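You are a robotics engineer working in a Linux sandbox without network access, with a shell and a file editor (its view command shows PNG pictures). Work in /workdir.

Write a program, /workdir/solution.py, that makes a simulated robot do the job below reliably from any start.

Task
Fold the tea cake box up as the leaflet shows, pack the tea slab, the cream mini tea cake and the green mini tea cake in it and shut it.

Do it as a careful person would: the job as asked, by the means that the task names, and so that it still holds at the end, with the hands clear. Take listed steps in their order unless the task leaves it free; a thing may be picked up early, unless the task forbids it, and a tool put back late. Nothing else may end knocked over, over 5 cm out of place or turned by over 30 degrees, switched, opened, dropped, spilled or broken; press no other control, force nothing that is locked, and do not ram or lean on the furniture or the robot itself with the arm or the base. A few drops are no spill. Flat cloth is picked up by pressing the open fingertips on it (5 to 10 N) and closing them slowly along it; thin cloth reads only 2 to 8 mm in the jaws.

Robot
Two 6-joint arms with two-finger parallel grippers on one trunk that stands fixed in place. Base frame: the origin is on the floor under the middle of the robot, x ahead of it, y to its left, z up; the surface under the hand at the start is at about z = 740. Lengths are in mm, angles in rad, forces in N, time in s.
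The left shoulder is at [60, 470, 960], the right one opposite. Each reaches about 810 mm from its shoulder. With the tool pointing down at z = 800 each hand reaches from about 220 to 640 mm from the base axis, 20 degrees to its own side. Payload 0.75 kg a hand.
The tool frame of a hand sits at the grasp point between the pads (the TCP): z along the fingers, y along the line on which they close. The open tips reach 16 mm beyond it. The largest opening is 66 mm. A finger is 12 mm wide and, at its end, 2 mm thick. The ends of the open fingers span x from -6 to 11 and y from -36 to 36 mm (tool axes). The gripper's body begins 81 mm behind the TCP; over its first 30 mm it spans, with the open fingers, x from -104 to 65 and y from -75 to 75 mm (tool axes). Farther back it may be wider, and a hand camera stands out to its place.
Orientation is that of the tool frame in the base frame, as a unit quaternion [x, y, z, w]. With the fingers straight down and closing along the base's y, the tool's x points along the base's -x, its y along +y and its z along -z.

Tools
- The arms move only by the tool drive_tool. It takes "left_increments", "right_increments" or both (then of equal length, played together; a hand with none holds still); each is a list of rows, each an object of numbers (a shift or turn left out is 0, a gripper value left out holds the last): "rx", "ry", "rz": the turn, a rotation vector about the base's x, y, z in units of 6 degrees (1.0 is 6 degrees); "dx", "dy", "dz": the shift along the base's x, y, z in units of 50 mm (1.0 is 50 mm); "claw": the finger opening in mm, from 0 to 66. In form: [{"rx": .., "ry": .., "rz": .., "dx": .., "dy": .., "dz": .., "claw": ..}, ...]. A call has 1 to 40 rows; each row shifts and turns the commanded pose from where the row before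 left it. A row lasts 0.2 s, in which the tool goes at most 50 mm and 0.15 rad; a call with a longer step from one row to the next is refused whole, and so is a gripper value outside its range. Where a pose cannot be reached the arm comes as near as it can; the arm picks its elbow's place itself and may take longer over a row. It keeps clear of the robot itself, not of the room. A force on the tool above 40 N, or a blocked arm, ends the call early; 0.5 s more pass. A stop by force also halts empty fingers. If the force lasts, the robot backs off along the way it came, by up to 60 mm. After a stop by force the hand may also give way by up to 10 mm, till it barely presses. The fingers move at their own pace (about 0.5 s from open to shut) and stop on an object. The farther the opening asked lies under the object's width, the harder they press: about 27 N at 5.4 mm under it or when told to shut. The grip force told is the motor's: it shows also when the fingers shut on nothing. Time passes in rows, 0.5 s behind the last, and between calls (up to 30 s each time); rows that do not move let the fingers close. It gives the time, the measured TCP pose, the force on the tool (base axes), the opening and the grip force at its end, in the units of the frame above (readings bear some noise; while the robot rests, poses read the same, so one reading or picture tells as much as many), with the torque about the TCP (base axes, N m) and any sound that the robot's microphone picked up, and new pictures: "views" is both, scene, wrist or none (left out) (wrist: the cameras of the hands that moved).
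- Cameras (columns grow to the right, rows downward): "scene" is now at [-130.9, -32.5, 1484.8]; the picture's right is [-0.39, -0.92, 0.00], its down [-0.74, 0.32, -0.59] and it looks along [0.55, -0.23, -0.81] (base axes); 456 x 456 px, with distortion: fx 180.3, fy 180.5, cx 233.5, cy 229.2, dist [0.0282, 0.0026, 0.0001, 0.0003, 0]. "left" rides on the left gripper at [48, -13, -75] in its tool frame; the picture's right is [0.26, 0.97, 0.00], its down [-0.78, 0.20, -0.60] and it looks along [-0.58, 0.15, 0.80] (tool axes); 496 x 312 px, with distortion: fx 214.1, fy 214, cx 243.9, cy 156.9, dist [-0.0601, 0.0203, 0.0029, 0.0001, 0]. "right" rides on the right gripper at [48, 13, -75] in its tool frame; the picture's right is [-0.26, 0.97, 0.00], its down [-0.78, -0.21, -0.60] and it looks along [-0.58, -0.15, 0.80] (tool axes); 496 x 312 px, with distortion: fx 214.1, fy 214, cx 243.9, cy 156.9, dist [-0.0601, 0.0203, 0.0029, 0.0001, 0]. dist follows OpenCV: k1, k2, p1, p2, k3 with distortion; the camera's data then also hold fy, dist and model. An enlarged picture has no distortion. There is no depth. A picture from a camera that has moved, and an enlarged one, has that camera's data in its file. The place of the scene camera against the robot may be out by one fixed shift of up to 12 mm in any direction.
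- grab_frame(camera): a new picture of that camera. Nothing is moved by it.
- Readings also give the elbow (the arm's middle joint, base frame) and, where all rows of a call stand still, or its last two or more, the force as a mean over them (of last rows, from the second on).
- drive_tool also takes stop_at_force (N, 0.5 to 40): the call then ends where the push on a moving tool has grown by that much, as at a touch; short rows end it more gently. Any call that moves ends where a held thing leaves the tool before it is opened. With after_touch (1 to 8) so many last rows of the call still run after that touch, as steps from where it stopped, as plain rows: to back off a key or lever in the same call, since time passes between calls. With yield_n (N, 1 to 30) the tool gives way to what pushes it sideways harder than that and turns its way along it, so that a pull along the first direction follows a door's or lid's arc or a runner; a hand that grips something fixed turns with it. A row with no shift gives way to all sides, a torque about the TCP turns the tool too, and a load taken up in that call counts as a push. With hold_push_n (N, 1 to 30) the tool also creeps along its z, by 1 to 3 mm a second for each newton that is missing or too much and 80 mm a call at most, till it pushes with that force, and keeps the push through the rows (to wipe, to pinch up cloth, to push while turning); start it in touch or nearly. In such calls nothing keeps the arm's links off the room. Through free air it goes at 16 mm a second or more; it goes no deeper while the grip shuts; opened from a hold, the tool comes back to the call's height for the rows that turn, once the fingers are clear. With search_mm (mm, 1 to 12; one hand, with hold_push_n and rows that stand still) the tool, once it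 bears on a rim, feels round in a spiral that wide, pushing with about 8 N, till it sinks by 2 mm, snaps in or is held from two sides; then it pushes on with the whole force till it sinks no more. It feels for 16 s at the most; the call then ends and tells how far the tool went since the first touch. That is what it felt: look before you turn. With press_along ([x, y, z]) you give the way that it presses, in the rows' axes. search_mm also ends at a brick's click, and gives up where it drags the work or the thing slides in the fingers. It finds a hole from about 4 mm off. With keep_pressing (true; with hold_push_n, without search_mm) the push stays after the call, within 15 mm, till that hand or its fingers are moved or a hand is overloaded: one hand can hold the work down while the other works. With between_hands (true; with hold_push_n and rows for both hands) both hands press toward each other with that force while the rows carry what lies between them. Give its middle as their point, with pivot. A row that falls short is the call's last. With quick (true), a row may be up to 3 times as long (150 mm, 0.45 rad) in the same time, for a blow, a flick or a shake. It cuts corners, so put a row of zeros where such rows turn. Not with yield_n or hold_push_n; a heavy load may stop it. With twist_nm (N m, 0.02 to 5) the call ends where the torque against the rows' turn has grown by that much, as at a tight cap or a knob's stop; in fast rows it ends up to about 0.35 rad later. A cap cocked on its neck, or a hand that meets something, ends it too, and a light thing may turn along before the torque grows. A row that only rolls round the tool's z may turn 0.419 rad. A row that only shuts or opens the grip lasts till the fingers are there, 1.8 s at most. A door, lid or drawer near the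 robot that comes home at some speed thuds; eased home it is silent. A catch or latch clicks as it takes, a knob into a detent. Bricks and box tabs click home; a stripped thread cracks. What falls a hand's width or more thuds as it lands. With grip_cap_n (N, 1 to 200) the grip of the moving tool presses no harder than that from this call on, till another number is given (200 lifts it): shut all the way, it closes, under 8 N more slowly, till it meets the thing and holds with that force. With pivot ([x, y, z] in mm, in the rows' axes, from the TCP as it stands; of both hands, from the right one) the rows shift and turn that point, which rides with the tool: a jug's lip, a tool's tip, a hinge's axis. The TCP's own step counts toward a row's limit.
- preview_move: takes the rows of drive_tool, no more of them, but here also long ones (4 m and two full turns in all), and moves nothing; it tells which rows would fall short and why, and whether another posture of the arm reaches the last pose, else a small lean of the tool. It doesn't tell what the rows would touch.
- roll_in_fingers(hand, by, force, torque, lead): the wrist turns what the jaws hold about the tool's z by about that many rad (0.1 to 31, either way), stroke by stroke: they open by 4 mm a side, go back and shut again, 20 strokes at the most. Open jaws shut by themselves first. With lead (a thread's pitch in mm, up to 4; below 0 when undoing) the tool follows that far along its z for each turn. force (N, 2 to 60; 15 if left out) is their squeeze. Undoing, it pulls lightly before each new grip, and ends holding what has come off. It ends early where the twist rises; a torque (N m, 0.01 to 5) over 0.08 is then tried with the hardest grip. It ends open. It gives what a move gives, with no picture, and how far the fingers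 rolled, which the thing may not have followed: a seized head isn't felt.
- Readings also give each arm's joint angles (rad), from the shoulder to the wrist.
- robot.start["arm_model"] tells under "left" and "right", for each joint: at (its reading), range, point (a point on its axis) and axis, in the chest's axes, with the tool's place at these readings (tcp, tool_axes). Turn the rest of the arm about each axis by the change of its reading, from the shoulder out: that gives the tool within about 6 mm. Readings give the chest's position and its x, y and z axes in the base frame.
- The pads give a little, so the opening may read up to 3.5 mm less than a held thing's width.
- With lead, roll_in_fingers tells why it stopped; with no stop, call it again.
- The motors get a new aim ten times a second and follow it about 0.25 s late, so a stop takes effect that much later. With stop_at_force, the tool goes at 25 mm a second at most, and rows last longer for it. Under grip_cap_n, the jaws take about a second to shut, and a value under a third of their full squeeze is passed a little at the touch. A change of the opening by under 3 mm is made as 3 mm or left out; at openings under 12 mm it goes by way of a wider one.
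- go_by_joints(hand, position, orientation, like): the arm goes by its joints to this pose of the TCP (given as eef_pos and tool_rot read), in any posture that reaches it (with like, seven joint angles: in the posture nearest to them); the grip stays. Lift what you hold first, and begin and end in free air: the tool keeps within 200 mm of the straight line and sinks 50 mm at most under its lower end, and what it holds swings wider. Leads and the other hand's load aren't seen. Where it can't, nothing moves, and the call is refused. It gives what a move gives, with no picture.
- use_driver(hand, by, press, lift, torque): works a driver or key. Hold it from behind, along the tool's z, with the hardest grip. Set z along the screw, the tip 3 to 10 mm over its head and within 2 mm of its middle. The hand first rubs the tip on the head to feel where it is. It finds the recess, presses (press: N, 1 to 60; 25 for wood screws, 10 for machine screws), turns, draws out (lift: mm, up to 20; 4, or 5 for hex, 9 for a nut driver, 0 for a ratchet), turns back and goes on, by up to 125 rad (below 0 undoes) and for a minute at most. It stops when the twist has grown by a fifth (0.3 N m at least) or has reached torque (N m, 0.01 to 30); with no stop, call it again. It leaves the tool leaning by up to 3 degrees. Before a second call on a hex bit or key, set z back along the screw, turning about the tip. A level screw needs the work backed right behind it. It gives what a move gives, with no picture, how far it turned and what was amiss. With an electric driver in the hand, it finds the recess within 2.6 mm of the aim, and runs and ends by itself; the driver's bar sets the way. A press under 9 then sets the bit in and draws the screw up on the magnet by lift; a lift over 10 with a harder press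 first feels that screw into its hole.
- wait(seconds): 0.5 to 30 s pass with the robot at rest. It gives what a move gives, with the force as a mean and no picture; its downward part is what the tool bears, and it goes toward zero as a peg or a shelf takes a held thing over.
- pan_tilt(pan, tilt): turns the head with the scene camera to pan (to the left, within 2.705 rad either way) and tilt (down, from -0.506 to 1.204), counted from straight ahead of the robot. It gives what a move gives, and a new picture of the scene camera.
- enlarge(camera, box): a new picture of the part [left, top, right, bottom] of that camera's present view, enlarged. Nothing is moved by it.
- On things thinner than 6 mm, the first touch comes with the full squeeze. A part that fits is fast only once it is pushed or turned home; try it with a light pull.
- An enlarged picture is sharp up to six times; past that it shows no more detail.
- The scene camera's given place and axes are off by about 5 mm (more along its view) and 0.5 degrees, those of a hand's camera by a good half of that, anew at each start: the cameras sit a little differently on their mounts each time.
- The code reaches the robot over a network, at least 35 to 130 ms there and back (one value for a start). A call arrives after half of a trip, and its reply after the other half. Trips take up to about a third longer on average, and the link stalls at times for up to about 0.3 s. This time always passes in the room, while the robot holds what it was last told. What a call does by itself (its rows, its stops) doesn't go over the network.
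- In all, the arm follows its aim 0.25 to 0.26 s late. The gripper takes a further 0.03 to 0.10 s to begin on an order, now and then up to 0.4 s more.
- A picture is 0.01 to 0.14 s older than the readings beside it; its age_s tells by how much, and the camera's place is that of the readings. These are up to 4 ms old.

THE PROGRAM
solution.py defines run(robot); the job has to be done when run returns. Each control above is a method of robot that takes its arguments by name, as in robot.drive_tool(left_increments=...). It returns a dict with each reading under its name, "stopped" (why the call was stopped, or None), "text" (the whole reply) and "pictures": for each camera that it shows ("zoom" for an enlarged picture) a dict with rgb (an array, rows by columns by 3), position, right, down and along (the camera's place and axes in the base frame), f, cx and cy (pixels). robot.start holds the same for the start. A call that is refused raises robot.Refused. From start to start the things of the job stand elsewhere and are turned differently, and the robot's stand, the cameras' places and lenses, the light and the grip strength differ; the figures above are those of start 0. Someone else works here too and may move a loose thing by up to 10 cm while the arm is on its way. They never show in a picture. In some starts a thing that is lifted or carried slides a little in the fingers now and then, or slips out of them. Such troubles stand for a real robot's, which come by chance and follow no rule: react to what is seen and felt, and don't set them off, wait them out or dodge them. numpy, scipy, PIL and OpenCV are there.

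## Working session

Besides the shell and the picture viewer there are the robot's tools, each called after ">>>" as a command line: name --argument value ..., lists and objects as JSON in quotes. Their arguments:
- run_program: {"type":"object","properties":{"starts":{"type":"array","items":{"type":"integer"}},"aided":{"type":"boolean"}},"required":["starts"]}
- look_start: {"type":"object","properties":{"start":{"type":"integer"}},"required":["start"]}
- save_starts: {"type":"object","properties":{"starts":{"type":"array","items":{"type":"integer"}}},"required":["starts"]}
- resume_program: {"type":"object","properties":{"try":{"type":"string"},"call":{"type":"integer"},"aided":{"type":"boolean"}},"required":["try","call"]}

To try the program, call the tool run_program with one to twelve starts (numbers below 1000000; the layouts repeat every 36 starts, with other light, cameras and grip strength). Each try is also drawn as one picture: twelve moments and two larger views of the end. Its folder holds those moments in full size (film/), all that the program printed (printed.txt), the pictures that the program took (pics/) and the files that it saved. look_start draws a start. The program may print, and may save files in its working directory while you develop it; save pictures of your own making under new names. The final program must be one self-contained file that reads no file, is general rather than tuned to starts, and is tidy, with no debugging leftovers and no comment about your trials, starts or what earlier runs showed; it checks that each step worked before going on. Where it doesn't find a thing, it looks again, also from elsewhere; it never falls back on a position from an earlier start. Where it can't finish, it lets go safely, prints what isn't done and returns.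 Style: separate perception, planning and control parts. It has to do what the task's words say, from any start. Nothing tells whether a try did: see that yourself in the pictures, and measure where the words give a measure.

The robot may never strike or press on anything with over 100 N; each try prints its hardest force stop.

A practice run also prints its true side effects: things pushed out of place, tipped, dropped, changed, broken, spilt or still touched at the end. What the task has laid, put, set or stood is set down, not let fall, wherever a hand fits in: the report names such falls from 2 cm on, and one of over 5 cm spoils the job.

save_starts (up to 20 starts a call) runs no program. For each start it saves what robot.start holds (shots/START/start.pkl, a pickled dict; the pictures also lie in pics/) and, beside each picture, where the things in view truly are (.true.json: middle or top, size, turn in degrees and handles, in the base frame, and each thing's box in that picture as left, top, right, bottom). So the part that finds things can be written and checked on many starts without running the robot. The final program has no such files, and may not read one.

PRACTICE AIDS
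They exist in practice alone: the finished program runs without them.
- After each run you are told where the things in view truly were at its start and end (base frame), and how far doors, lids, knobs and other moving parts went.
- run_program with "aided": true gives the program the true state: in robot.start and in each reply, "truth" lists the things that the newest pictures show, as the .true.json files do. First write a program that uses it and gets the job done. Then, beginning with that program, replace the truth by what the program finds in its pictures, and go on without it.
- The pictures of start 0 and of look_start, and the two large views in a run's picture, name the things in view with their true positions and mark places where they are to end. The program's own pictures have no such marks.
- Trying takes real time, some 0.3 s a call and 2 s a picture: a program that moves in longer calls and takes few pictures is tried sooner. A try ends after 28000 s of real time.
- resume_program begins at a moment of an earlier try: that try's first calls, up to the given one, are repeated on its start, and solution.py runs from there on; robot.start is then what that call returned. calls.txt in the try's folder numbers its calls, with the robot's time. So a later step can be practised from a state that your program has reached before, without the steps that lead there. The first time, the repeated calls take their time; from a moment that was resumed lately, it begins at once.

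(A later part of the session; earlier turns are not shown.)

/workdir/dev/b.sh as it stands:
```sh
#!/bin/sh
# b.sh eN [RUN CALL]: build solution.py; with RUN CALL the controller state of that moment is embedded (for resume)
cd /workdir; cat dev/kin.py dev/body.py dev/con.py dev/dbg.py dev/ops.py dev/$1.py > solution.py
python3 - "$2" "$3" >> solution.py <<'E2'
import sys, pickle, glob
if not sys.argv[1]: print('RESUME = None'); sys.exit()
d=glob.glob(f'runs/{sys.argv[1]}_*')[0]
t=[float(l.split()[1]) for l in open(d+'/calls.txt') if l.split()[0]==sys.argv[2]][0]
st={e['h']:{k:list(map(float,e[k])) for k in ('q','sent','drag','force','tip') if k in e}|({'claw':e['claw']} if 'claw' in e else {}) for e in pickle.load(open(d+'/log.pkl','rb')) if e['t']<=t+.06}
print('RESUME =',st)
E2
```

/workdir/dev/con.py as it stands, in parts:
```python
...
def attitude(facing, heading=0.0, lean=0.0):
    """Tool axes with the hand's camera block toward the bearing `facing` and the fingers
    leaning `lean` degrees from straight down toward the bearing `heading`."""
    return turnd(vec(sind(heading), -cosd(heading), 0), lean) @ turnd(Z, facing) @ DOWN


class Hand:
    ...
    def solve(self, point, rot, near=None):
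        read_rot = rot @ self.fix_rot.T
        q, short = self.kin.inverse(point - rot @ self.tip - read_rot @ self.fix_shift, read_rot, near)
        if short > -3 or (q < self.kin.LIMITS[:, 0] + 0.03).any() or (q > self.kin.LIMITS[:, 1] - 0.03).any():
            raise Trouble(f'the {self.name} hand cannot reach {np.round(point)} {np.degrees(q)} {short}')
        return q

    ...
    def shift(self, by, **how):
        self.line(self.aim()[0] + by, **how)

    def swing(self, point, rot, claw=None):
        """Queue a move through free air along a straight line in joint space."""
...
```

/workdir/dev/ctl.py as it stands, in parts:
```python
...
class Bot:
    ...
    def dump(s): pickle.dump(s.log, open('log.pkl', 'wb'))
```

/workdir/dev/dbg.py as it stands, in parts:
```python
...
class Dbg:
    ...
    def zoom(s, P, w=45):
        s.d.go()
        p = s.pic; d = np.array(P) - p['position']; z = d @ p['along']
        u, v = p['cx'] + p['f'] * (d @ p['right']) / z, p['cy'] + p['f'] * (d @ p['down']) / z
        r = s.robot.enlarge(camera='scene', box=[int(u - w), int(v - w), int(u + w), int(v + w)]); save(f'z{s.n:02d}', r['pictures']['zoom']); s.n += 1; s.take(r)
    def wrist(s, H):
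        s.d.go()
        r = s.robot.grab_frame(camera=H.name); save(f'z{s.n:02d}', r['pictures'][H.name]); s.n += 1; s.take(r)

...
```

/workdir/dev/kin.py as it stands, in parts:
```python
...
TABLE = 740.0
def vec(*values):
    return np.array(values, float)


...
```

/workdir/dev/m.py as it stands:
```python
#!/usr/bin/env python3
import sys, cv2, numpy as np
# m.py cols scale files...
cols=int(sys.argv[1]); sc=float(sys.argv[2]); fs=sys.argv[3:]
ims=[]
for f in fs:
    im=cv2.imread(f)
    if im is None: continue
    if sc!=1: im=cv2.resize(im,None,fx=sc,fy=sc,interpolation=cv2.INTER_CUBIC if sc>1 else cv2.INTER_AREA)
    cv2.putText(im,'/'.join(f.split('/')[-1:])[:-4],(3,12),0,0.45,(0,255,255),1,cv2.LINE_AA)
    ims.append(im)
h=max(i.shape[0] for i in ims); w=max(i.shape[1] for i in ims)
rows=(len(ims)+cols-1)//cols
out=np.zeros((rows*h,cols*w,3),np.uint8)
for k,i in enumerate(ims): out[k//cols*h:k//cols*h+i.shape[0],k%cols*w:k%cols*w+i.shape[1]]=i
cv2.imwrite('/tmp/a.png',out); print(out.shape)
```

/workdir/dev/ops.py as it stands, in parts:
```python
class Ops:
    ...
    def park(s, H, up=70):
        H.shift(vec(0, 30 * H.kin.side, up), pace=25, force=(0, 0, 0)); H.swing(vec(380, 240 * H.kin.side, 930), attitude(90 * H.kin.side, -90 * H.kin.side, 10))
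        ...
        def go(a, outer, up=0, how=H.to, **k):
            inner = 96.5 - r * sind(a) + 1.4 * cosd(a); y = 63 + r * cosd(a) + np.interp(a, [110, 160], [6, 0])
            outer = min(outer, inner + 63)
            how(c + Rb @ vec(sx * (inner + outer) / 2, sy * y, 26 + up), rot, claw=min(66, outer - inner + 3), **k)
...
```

View /tmp/a.png

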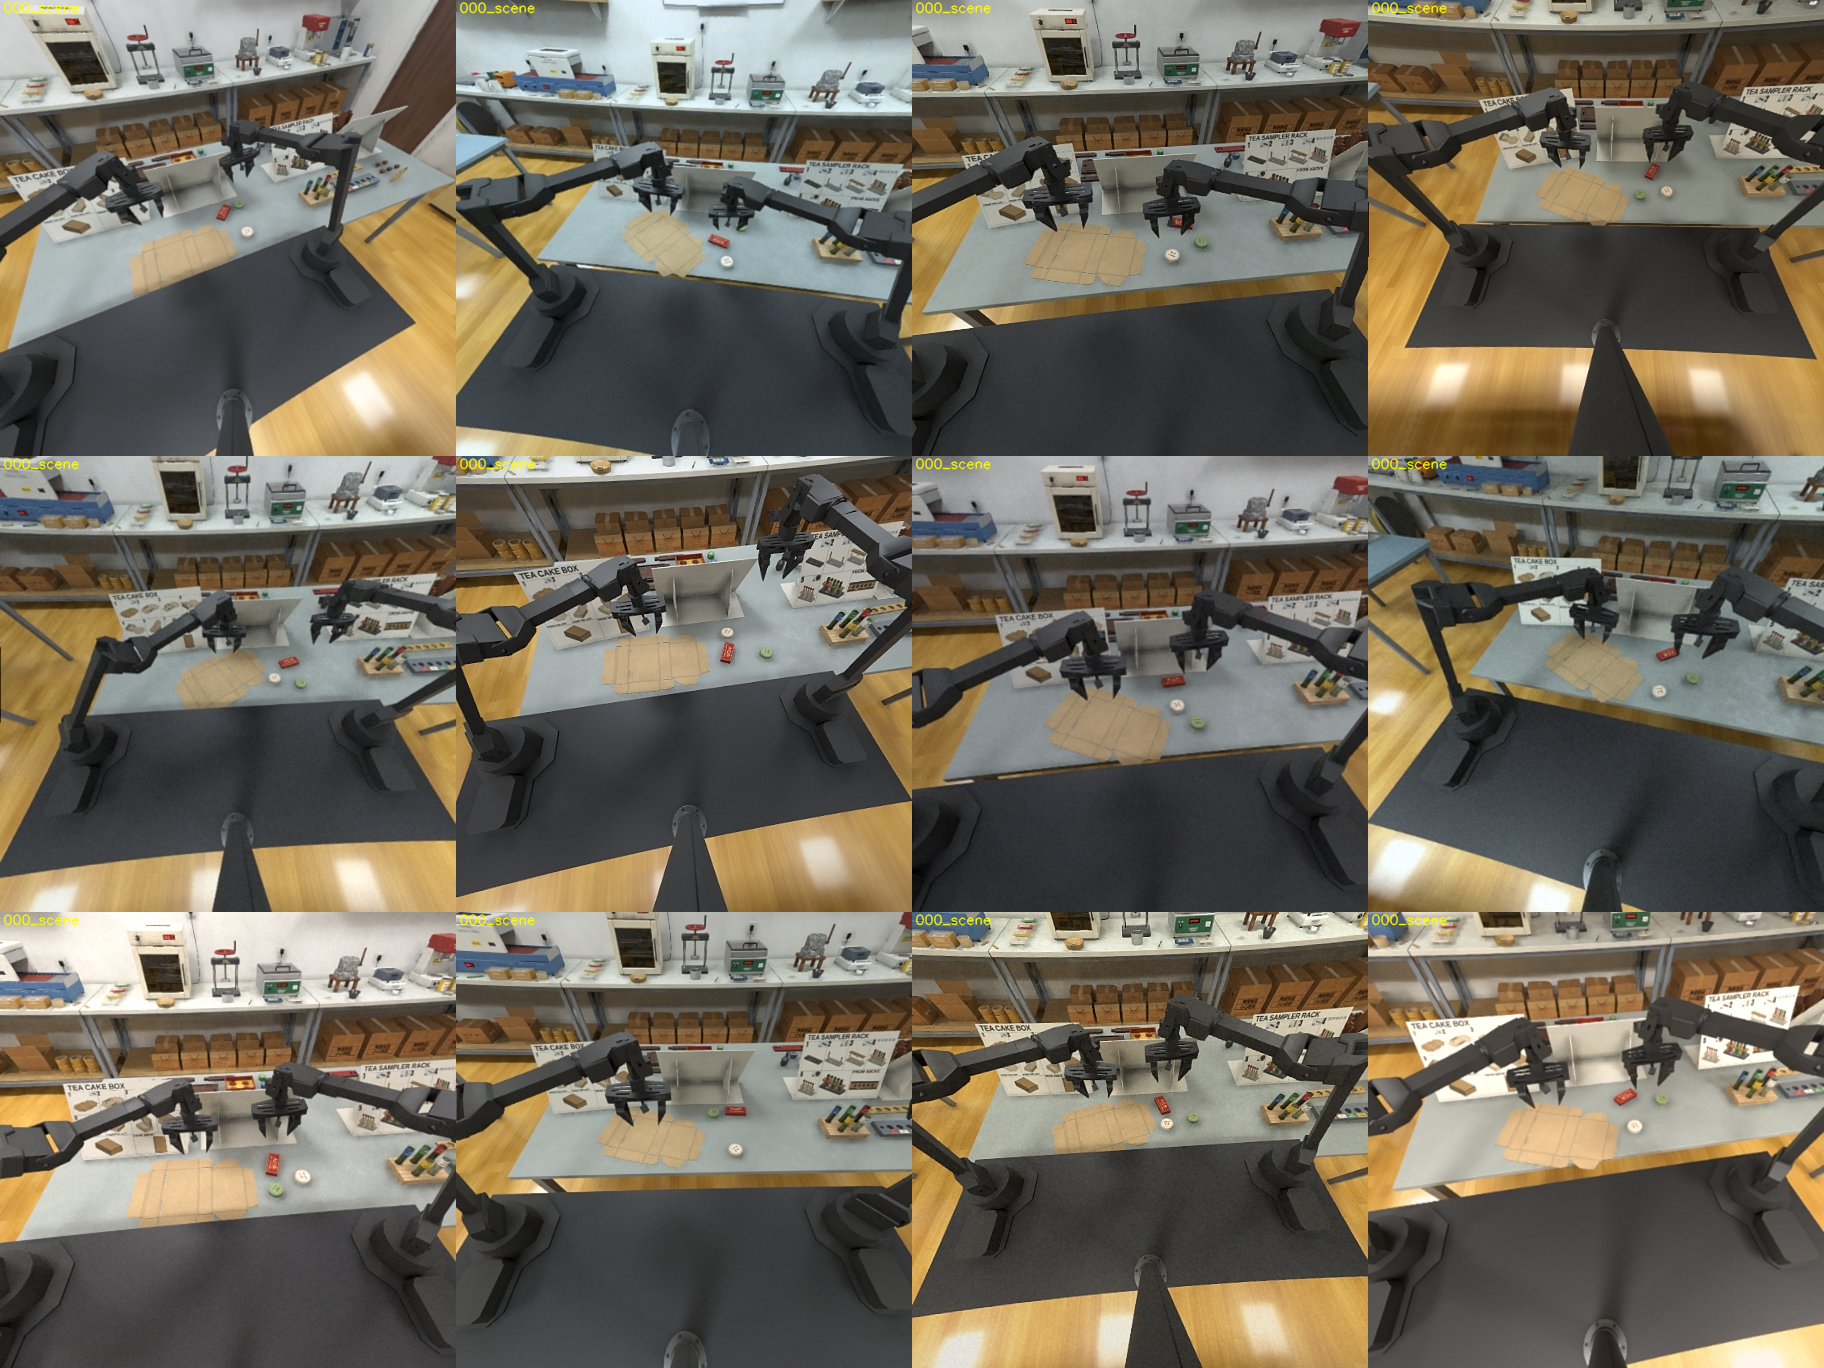

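```bash
cd /workdir && cat > dev/e30.py <<'EOF'
def run(robot):
    o = Ops(robot); d, L, R, g, W = o.d, o.L, o.R, o.g, o.W
    o.park(L, 0); o.park(R, 0); d.go(); g.zoom(vec(400, 50, 740), 60)
    log = [dict(truth=robot.start['truth'])]
    def shot(H, tag):
        g.wrist(H); log.append(dict(n=g.n - 1, h=H.name, tag=tag, q=H.read_q, drag=H.drag, force=H.force, opening=H.opening, truth=d.reading.get('truth')))
    c = g.c
    for H, side in ((L, 1), (R, -1)):
        H.tip = vec(2.5, 0, 16); f = 90 * side; x = min(c[0], 420); y = c[1] - 50
        for tag, p, rot, claw in (('a', (x, y - 30 * side, 130), attitude(f, -f, 28), 66), ('b', (x, y - 60 * side, 100), attitude(f, -f, 10), 0), ('c', (x + 70, y - 60 * side, 70), attitude(f, -f, 30), 30),
                                  ('d', (x - 70, y - 60 * side, 70), attitude(f, -f, 24), 66), ('e', (x - 50, y + 50 * side, 110), attitude(0, -f, 10), 66), ('f', (x - 50, y - 20 * side, 110), attitude(0, -f, 45), 0),
                                  ('g', (x + 10, y + 40 * side, 110), attitude(180 if side < 0 else 140, 0, 20), 66), ('h', (x - 20, y + 100 * side, 120), attitude(-f, -f, 10), 66), ('a', (x, y - 30 * side, 130), attitude(f, -f, 28), 66)):
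            p = vec(*p) + TABLE * Z
            for k in range(8):
                try: H.solve(p, rot); break
                except Trouble: p = p + vec(-10, 20 * side, 0)
            else: print('skip', tag); continue
            H.swing(p, rot, claw=claw); H.shift(0 * X, rows=3); shot(H, tag)
        try:
            H.swing(vec(x, max(y - 40 * side, -20) if side > 0 else min(y + 40, 60), 800), attitude(f, -f, 28)); H.shift(-45 * Z); shot(H, 'low'); H.shift(-12 * Z, pace=3); H.shift(0 * Z, force=-18 * Z, rows=3); shot(H, 'press')
            H.shift(0 * Z, force=0 * Z, rows=2); H.shift(40 * Z)
        except Trouble as e: print(e)
        o.park(H); d.go()
    pickle.dump(log, open('cal.pkl', 'wb'))
EOF
sh dev/b.sh e30 && for i in 0 1 2 3 4 6; do python3 dev/dry.py $i 2>&1 | grep -v zero | tr '\n' ' '; echo; done
```

```text
   near: plate=9    near: plate=10    near: plate=11    near: plate=9    near: plate=10  calls 27 time 97.40000000000003 
skip b skip c  calls 25 time 90.60000000000002 
 calls 27 time 94.60000000000001 
 calls 27 time 95.60000000000002 
 calls 27 time 97.00000000000003 
 calls 27 time 96.20000000000003 
```

>>> run_program --starts '[2,3,4,6]' --aided true

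```text
start 2: the program ran to its end; ended at 101 s after 51 calls; force stops 0; side effects: none; picture: runs/046_start2/film.png
truly, at the start (base frame, mm): tea cake box middle [491.0, 216.0, 741.0], turned 165.0 degrees; tea slab middle [582.0, -244.0, 750.0], turned 73.0 degrees; tea cake box inside top [491.0, 214.0, 743.0], turned 165.0 degrees; mini tea cake middle [412.0, -170.0, 750.0], turned -122.0 degrees; mini tea cake middle [465.0, -300.0, 750.0], turned -17.0 degrees; tea cake box lid flap middle [426.0, -36.0, 741.0], turned to 0.0 degrees (shut 90.0, open 0.0); tea cake box right lid wing middle [338.0, 68.0, 741.0], turned to 0.0 degrees (shut 90.0, open 0.0); tea cake box lid middle [446.0, 43.0, 741.0], turned to -0.0 degrees (shut 90.0, open 0.0); tea cake box right back ear middle [350.0, 158.0, 741.0], turned to 0.0 degrees (shut 90.0, open 0.0); tea cake box right side middle [373.0, 246.0, 741.0], turned to 0.0 degrees (shut 90.0, open 0.0); tea cake box back wall middle [468.0, 127.0, 741.0], turned to -0.0 degrees (shut 90.0, open 0.0); tea cake box left lid wing middle [552.0, 13.0, 741.0], turned to 0.0 degrees (shut 90.0, open 0.0); tea cake box right front ear middle [397.0, 336.0, 741.0], turned to -0.0 degrees (shut 90.0, open 0.0); tea cake box front wall middle [514.0, 305.0, 741.0], turned to -0.0 degrees (shut 90.0, open 0.0); tea cake box left back ear middle [586.0, 97.0, 741.0], turned to 0.0 degrees (shut 90.0, open 0.0); tea cake box wall top middle [521.0, 332.0, 741.0], turned to -0.0 degrees (shut 90.0, open 0.0)
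truly, at the end (base frame, mm): tea cake box middle [491.0, 215.0, 742.0], turned 165.0 degrees; tea slab middle [582.0, -244.0, 750.0], turned 73.0 degrees; tea cake box inside top [490.0, 213.0, 743.0], turned 165.0 degrees; mini tea cake middle [412.0, -170.0, 750.0], turned -122.0 degrees; mini tea cake middle [465.0, -300.0, 750.0], turned -17.0 degrees; tea cake box right side middle [373.0, 246.0, 742.0], turned to 0.0 degrees (shut 90.0, open 0.0); tea cake box right back ear middle [350.0, 157.0, 742.0], turned to 0.0 degrees (shut 90.0, open 0.0); tea cake box right front ear middle [397.0, 335.0, 742.0], turned to 0.0 degrees (shut 90.0, open 0.0); tea cake box back wall middle [468.0, 126.0, 742.0], turned to -0.0 degrees (shut 90.0, open 0.0); tea cake box front wall middle [514.0, 304.0, 741.0], turned to 0.0 degrees (shut 90.0, open 0.0); tea cake box wall top middle [521.0, 331.0, 741.0], turned to 0.0 degrees (shut 90.0, open 0.0); tea cake box right lid wing middle [338.0, 67.0, 742.0], turned to 0.1 degrees (shut 90.0, open 0.0); tea cake box inner wall middle [528.0, 358.0, 741.0], turned to 0.0 degrees (shut 90.0, open 0.0); tea cake box lid flap middle [425.0, -37.0, 742.0], turned to 0.0 degrees (shut 90.0, open 0.0); tea cake box lid middle [446.0, 42.0, 742.0], turned to 0.0 degrees (shut 90.0, open 0.0); tea cake box left side middle [609.0, 184.0, 742.0], turned to 0.0 degrees (shut 90.0, open 0.0)
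truly, parts that move: tea cake box lid flap turns from 90 (shut) to 0 (open) degrees: 0 at the start, 0 to 0 on the way, 0 at the end; tea cake box right lid wing turns from 90 (shut) to 0 (open) degrees: 0 at the start, 0 to 0.1 on the way, 0.1 at the end; tea cake box lid turns from 90 (shut) to 0 (open) degrees: -0 at the start, -0 to 0.1 on the way, 0 at the end; tea cake box right back ear turns from 90 (shut) to 0 (open) degrees: 0 at the start, 0 to 0 on the way, 0 at the end; tea cake box right side turns from 90 (shut) to 0 (open) degrees: 0 at the start, 0 to 0 on the way, 0 at the end; tea cake box back wall turns from 90 (shut) to 0 (open) degrees: -0 at the start, -0 to -0 on the way, -0 at the end; tea cake box left lid wing turns from 90 (shut) to 0 (open) degrees: 0 at the start, 0 to 0 on the way, 0 at the end; tea cake box right front ear turns from 90 (shut) to 0 (open) degrees: -0 at the start, -0 to -0 on the way, 0 at the end
zero left [ 1.   2.4  1.6  0.3 -1.2 -2. ]
zero right [-0.2  3.5 -2.4  1.3  3.8 -0.3]

start 3: the program ran to its end; ended at 104 s after 51 calls; force stops 0; side effects: none; picture: runs/046_start3/film.png
truly, at the start (base frame, mm): tea cake box middle [415.0, 174.0, 741.0], turned 158.0 degrees; tea slab middle [553.0, -247.0, 750.0], turned -30.0 degrees; tea cake box inside top [415.0, 172.0, 743.0], turned 158.0 degrees; mini tea cake middle [418.0, -305.0, 750.0], turned 19.0 degrees; mini tea cake middle [396.0, -168.0, 750.0], turned -106.0 degrees; tea cake box right back ear middle [268.0, 135.0, 741.0], turned to 0.0 degrees (shut 90.0, open 0.0); tea cake box back wall middle [381.0, 89.0, 741.0], turned to -0.0 degrees (shut 90.0, open 0.0); tea cake box right side middle [303.0, 220.0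, 741.0], turned to 0.0 degrees (shut 90.0, open 0.0); tea cake box lid flap middle [317.0, -67.0, 741.0], turned to 0.0 degrees (shut 90.0, open 0.0); tea cake box right lid wing middle [244.0, 48.0, 741.0], turned to 0.0 degrees (shut 90.0, open 0.0); tea cake box lid middle [348.0, 9.0, 741.0], turned to -0.0 degrees (shut 90.0, open 0.0); tea cake box left lid wing middle [449.0, -36.0, 741.0], turned to 0.0 degrees (shut 90.0, open 0.0); tea cake box right front ear middle [338.0, 305.0, 741.0], turned to -0.0 degrees (shut 90.0, open 0.0); tea cake box front wall middle [450.0, 259.0, 741.0], turned to -0.0 degrees (shut 90.0, open 0.0); tea cake box left back ear middle [493.0, 43.0, 741.0], turned to 0.0 degrees (shut 90.0, open 0.0); tea cake box left side middle [528.0, 128.0, 741.0], turned to 0.0 degrees (shut 90.0, open 0.0)
truly, at the end (base frame, mm): tea cake box middle [416.0, 170.0, 742.0], turned 158.0 degrees; tea slab middle [553.0, -247.0, 750.0], turned -30.0 degrees; tea cake box inside top [415.0, 169.0, 743.0], turned 158.0 degrees; mini tea cake middle [418.0, -305.0, 750.0], turned 19.0 degrees; mini tea cake middle [396.0, -168.0, 750.0], turned -106.0 degrees; tea cake box right front ear middle [338.0, 302.0, 742.0], turned to -0.0 degrees (shut 90.0, open 0.0); tea cake box front wall middle [450.0, 255.0, 742.0], turned to 0.0 degrees (shut 90.0, open 0.0); tea cake box right side middle [303.0, 216.0, 742.0], turned to 0.0 degrees (shut 90.0, open 0.0); tea cake box wall top middle [461.0, 282.0, 742.0], turned to 0.0 degrees (shut 90.0, open 0.0); tea cake box inner wall middle [472.0, 308.0, 742.0], turned to 0.0 degrees (shut 90.0, open 0.0); tea cake box right back ear middle [269.0, 132.0, 742.0], turned to 0.1 degrees (shut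 90.0, open 0.0); tea cake box back wall middle [381.0, 85.0, 742.0], turned to -0.0 degrees (shut 90.0, open 0.0); tea cake box left front ear middle [563.0, 210.0, 742.0], turned to -0.0 degrees (shut 90.0, open 0.0); tea cake box lid flap middle [318.0, -71.0, 741.0], turned to -0.0 degrees (shut 90.0, open 0.0); tea cake box left side middle [529.0, 125.0, 742.0], turned to 0.0 degrees (shut 90.0, open 0.0); tea cake box left lid wing middle [450.0, -39.0, 742.0], turned to 0.2 degrees (shut 90.0, open 0.0)
truly, parts that move: tea cake box right back ear turns from 90 (shut) to 0 (open) degrees: 0 at the start, 0 to 0.1 on the way, 0.1 at the end; tea cake box back wall turns from 90 (shut) to 0 (open) degrees: -0 at the start, -0.1 to -0 on the way, -0 at the end; tea cake box right side turns from 90 (shut) to 0 (open) degrees: 0 at the start, 0 to 0 on the way, 0 at the end; tea cake box lid flap turns from 90 (shut) to 0 (open) degrees: 0 at the start, 0 to 0 on the way, -0 at the end; tea cake box right lid wing turns from 90 (shut) to 0 (open) degrees: 0 at the start, 0 to 0.1 on the way, 0.1 at the end; tea cake box lid turns from 90 (shut) to 0 (open) degrees: -0 at the start, -0 to 0.2 on the way, 0.1 at the end; tea cake box left lid wing turns from 90 (shut) to 0 (open) degrees: 0 at the start, 0 to 0.2 on the way, 0.2 at the end; tea cake box right front ear turns from 90 (shut) to 0 (open) degrees: -0 at the start, -0 to -0 on the way, -0 at the end
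zero left [ 0.9  3.7  0.2  1.2  0.9 -2.1]
zero right [-0.7  2.9  3.3  2.7 -3.2  1.1]

start 4: the program ran to its end; ended at 105 s after 51 calls; force stops 0; side effects: none; picture: runs/046_start4/film.png
truly, at the start (base frame, mm): tea cake box middle [359.0, 79.0, 741.0], turned -150.0 degrees; tea slab middle [457.0, -324.0, 750.0], turned -74.0 degrees; tea cake box inside top [360.0, 78.0, 743.0], turned -150.0 degrees; mini tea cake middle [359.0, -229.0, 750.0], turned 10.0 degrees; mini tea cake middle [323.0, -350.0, 750.0], turned 165.0 degrees; tea cake box back wall middle [405.0, 0.0, 741.0], turned to -0.0 degrees (shut 90.0, open 0.0); tea cake box right back ear middle [300.0, -61.0, 741.0], turned to 0.0 degrees (shut 90.0, open 0.0); tea cake box right side middle [254.0, 18.0, 741.0], turned to 0.0 degrees (shut 90.0, open 0.0); tea cake box lid middle [449.0, -75.0, 741.0], turned to -0.0 degrees (shut 90.0, open 0.0); tea cake box right lid wing middle [355.0, -133.0, 741.0], turned to 0.0 degrees (shut 90.0, open 0.0); tea cake box front wall middle [313.0, 158.0, 741.0], turned to -0.0 degrees (shut 90.0, open 0.0); tea cake box left back ear middle [510.0, 62.0, 741.0], turned to 0.0 degrees (shut 90.0, open 0.0); tea cake box left side middle [464.0, 141.0, 741.0], turned to 0.0 degrees (shut 90.0, open 0.0); tea cake box right front ear middle [207.0, 98.0, 741.0], turned to -0.0 degrees (shut 90.0, open 0.0); tea cake box wall top middle [298.0, 183.0, 741.0], turned to -0.0 degrees (shut 90.0, open 0.0); tea cake box left lid wing middle [546.0, -21.0, 741.0], turned to 0.0 degrees (shut 90.0, open 0.0)
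truly, at the end (base frame, mm): tea cake box middle [359.0, 76.0, 741.0], turned -149.0 degrees; tea slab middle [457.0, -324.0, 750.0], turned -74.0 degrees; tea cake box inside top [360.0, 74.0, 743.0], turned -149.0 degrees; mini tea cake middle [359.0, -229.0, 750.0], turned 10.0 degrees; mini tea cake middle [323.0, -350.0, 750.0], turned 165.0 degrees; tea cake box left front ear middle [415.0, 218.0, 742.0], turned to 0.0 degrees (shut 90.0, open 0.0); tea cake box inner wall middle [283.0, 202.0, 742.0], turned to -0.0 degrees (shut 90.0, open 0.0); tea cake box wall top middle [297.0, 179.0, 742.0], turned to -0.0 degrees (shut 90.0, open 0.0); tea cake box front wall middle [312.0, 154.0, 741.0], turned to 0.0 degrees (shut 90.0, open 0.0); tea cake box right lid wing middle [358.0, -137.0, 742.0], turned to 0.0 degrees (shut 90.0, open 0.0); tea cake box left side middle [463.0, 139.0, 742.0], turned to 0.0 degrees (shut 90.0, open 0.0); tea cake box lid flap middle [494.0, -147.0, 741.0], turned to 0.0 degrees (shut 90.0, open 0.0); tea cake box lid middle [451.0, -77.0, 742.0], turned to -0.0 degrees (shut 90.0, open 0.0); tea cake box right back ear middle [302.0, -65.0, 742.0], turned to 0.1 degrees (shut 90.0, open 0.0); tea cake box left back ear middle [510.0, 60.0, 742.0], turned to 0.1 degrees (shut 90.0, open 0.0); tea cake box right front ear middle [207.0, 92.0, 742.0], turned to -0.0 degrees (shut 90.0, open 0.0)
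truly, parts that move: tea cake box back wall turns from 90 (shut) to 0 (open) degrees: -0 at the start, -0 to 0.1 on the way, 0.1 at the end; tea cake box right back ear turns from 90 (shut) to 0 (open) degrees: 0 at the start, 0 to 0.1 on the way, 0.1 at the end; tea cake box right side turns from 90 (shut) to 0 (open) degrees: 0 at the start, 0 to 0.1 on the way, 0.1 at the end; tea cake box lid turns from 90 (shut) to 0 (open) degrees: -0 at the start, -0.1 to -0 on the way, -0 at the end; tea cake box right lid wing turns from 90 (shut) to 0 (open) degrees: 0 at the start, 0 to 0 on the way, 0 at the end; tea cake box front wall turns from 90 (shut) to 0 (open) degrees: -0 at the start, -0 to -0 on the way, 0 at the end; tea cake box left back ear turns from 90 (shut) to 0 (open) degrees: 0 at the start, 0 to 0.1 on the way, 0.1 at the end; tea cake box left side turns from 90 (shut) to 0 (open) degrees: 0 at the start, 0 to 0 on the way, 0 at the end
zero left [ 1.1  6.4 -3.4 -0.2  2.9 -1.9]
zero right [-0.9  3.6  1.1  1.5  1.  -3.3]

start 6: the program ran to its end; ended at 106 s after 51 calls; force stops 0; side effects: none; picture: runs/046_start6/film.png
truly, at the start (base frame, mm): tea cake box middle [417.0, 109.0, 741.0], turned 154.0 degrees; tea slab middle [578.0, -226.0, 750.0], turned -85.0 degrees; tea cake box inside top [416.0, 107.0, 743.0], turned 154.0 degrees; mini tea cake middle [441.0, -216.0, 750.0], turned 14.0 degrees; mini tea cake middle [354.0, -275.0, 750.0], turned 87.0 degrees; tea cake box right back ear middle [268.0, 80.0, 741.0], turned to 0.0 degrees (shut 90.0, open 0.0); tea cake box right lid wing middle [238.0, -6.0, 741.0], turned to 0.0 degrees (shut 90.0, open 0.0); tea cake box back wall middle [377.0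, 26.0, 741.0], turned to -0.0 degrees (shut 90.0, open 0.0); tea cake box lid flap middle [303.0, -126.0, 741.0], turned to 0.0 degrees (shut 90.0, open 0.0); tea cake box right side middle [307.0, 162.0, 741.0], turned to 0.0 degrees (shut 90.0, open 0.0); tea cake box lid middle [339.0, -52.0, 741.0], turned to -0.0 degrees (shut 90.0, open 0.0); tea cake box left lid wing middle [437.0, -103.0, 741.0], turned to 0.0 degrees (shut 90.0, open 0.0); tea cake box right front ear middle [348.0, 245.0, 741.0], turned to -0.0 degrees (shut 90.0, open 0.0); tea cake box left back ear middle [486.0, -27.0, 741.0], turned to 0.0 degrees (shut 90.0, open 0.0); tea cake box front wall middle [457.0, 191.0, 741.0], turned to -0.0 degrees (shut 90.0, open 0.0); tea cake box left side middle [526.0, 55.0, 741.0], turned to 0.0 degrees (shut 90.0, open 0.0)
truly, at the end (base frame, mm): tea cake box middle [418.0, 109.0, 741.0], turned 154.0 degrees; tea slab middle [578.0, -226.0, 750.0], turned -85.0 degrees; tea cake box inside top [417.0, 107.0, 743.0], turned 154.0 degrees; mini tea cake middle [441.0, -216.0, 750.0], turned 14.0 degrees; mini tea cake middle [354.0, -275.0, 750.0], turned 87.0 degrees; tea cake box right front ear middle [349.0, 245.0, 742.0], turned to -0.0 degrees (shut 90.0, open 0.0); tea cake box wall top middle [470.0, 217.0, 742.0], turned to -0.0 degrees (shut 90.0, open 0.0); tea cake box front wall middle [458.0, 192.0, 742.0], turned to 0.0 degrees (shut 90.0, open 0.0); tea cake box inner wall middle [483.0, 242.0, 742.0], turned to -0.0 degrees (shut 90.0, open 0.0); tea cake box right side middle [308.0, 162.0, 742.0], turned to 0.0 degrees (shut 90.0, open 0.0); tea cake box lid flap middle [305.0, -125.0, 741.0], turned to -0.0 degrees (shut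 90.0, open 0.0); tea cake box left lid wing middle [439.0, -102.0, 742.0], turned to 0.0 degrees (shut 90.0, open 0.0); tea cake box lid middle [340.0, -51.0, 742.0], turned to -0.0 degrees (shut 90.0, open 0.0); tea cake box right back ear middle [269.0, 80.0, 742.0], turned to 0.1 degrees (shut 90.0, open 0.0); tea cake box left front ear middle [568.0, 139.0, 742.0], turned to -0.0 degrees (shut 90.0, open 0.0); tea cake box back wall middle [378.0, 26.0, 742.0], turned to 0.0 degrees (shut 90.0, open 0.0)
truly, parts that move: tea cake box right back ear turns from 90 (shut) to 0 (open) degrees: 0 at the start, 0 to 0.1 on the way, 0.1 at the end; tea cake box right lid wing turns from 90 (shut) to 0 (open) degrees: 0 at the start, 0 to 0 on the way, -0 at the end; tea cake box back wall turns from 90 (shut) to 0 (open) degrees: -0 at the start, -0 to 0.1 on the way, 0 at the end; tea cake box lid flap turns from 90 (shut) to 0 (open) degrees: 0 at the start, 0 to 0 on the way, -0 at the end; tea cake box right side turns from 90 (shut) to 0 (open) degrees: 0 at the start, 0 to 0 on the way, 0 at the end; tea cake box lid turns from 90 (shut) to 0 (open) degrees: -0 at the start, -0 to -0 on the way, -0 at the end; tea cake box left lid wing turns from 90 (shut) to 0 (open) degrees: 0 at the start, 0 to 0 on the way, 0 at the end; tea cake box right front ear turns from 90 (shut) to 0 (open) degrees: -0 at the start, -0 to -0 on the way, -0 at the end
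zero left [-0.5  4.2  2.3  1.1 -0.1 -1.4]
zero right [-1.3  5.2 -1.6  1.8  0.1 -1.4]
```

```bash
cd /workdir && python3 dev/m.py 4 0.9 runs/046_start3/z0[0-9].png runs/046_start3/z1[01].png; cat runs/046_start3/z00.json
```

```text
(1230, 1784, 3)
{"position": [-126.2, 12.3, 1483.7], "right": [0.1506, -0.9886, 0.0], "down": [-0.8041, -0.1225, -0.5818], "along": [0.5751, 0.0876, -0.8134], "f": 657.9, "cx": 199.6, "cy": 224.9, "age_s": 0.015}
```

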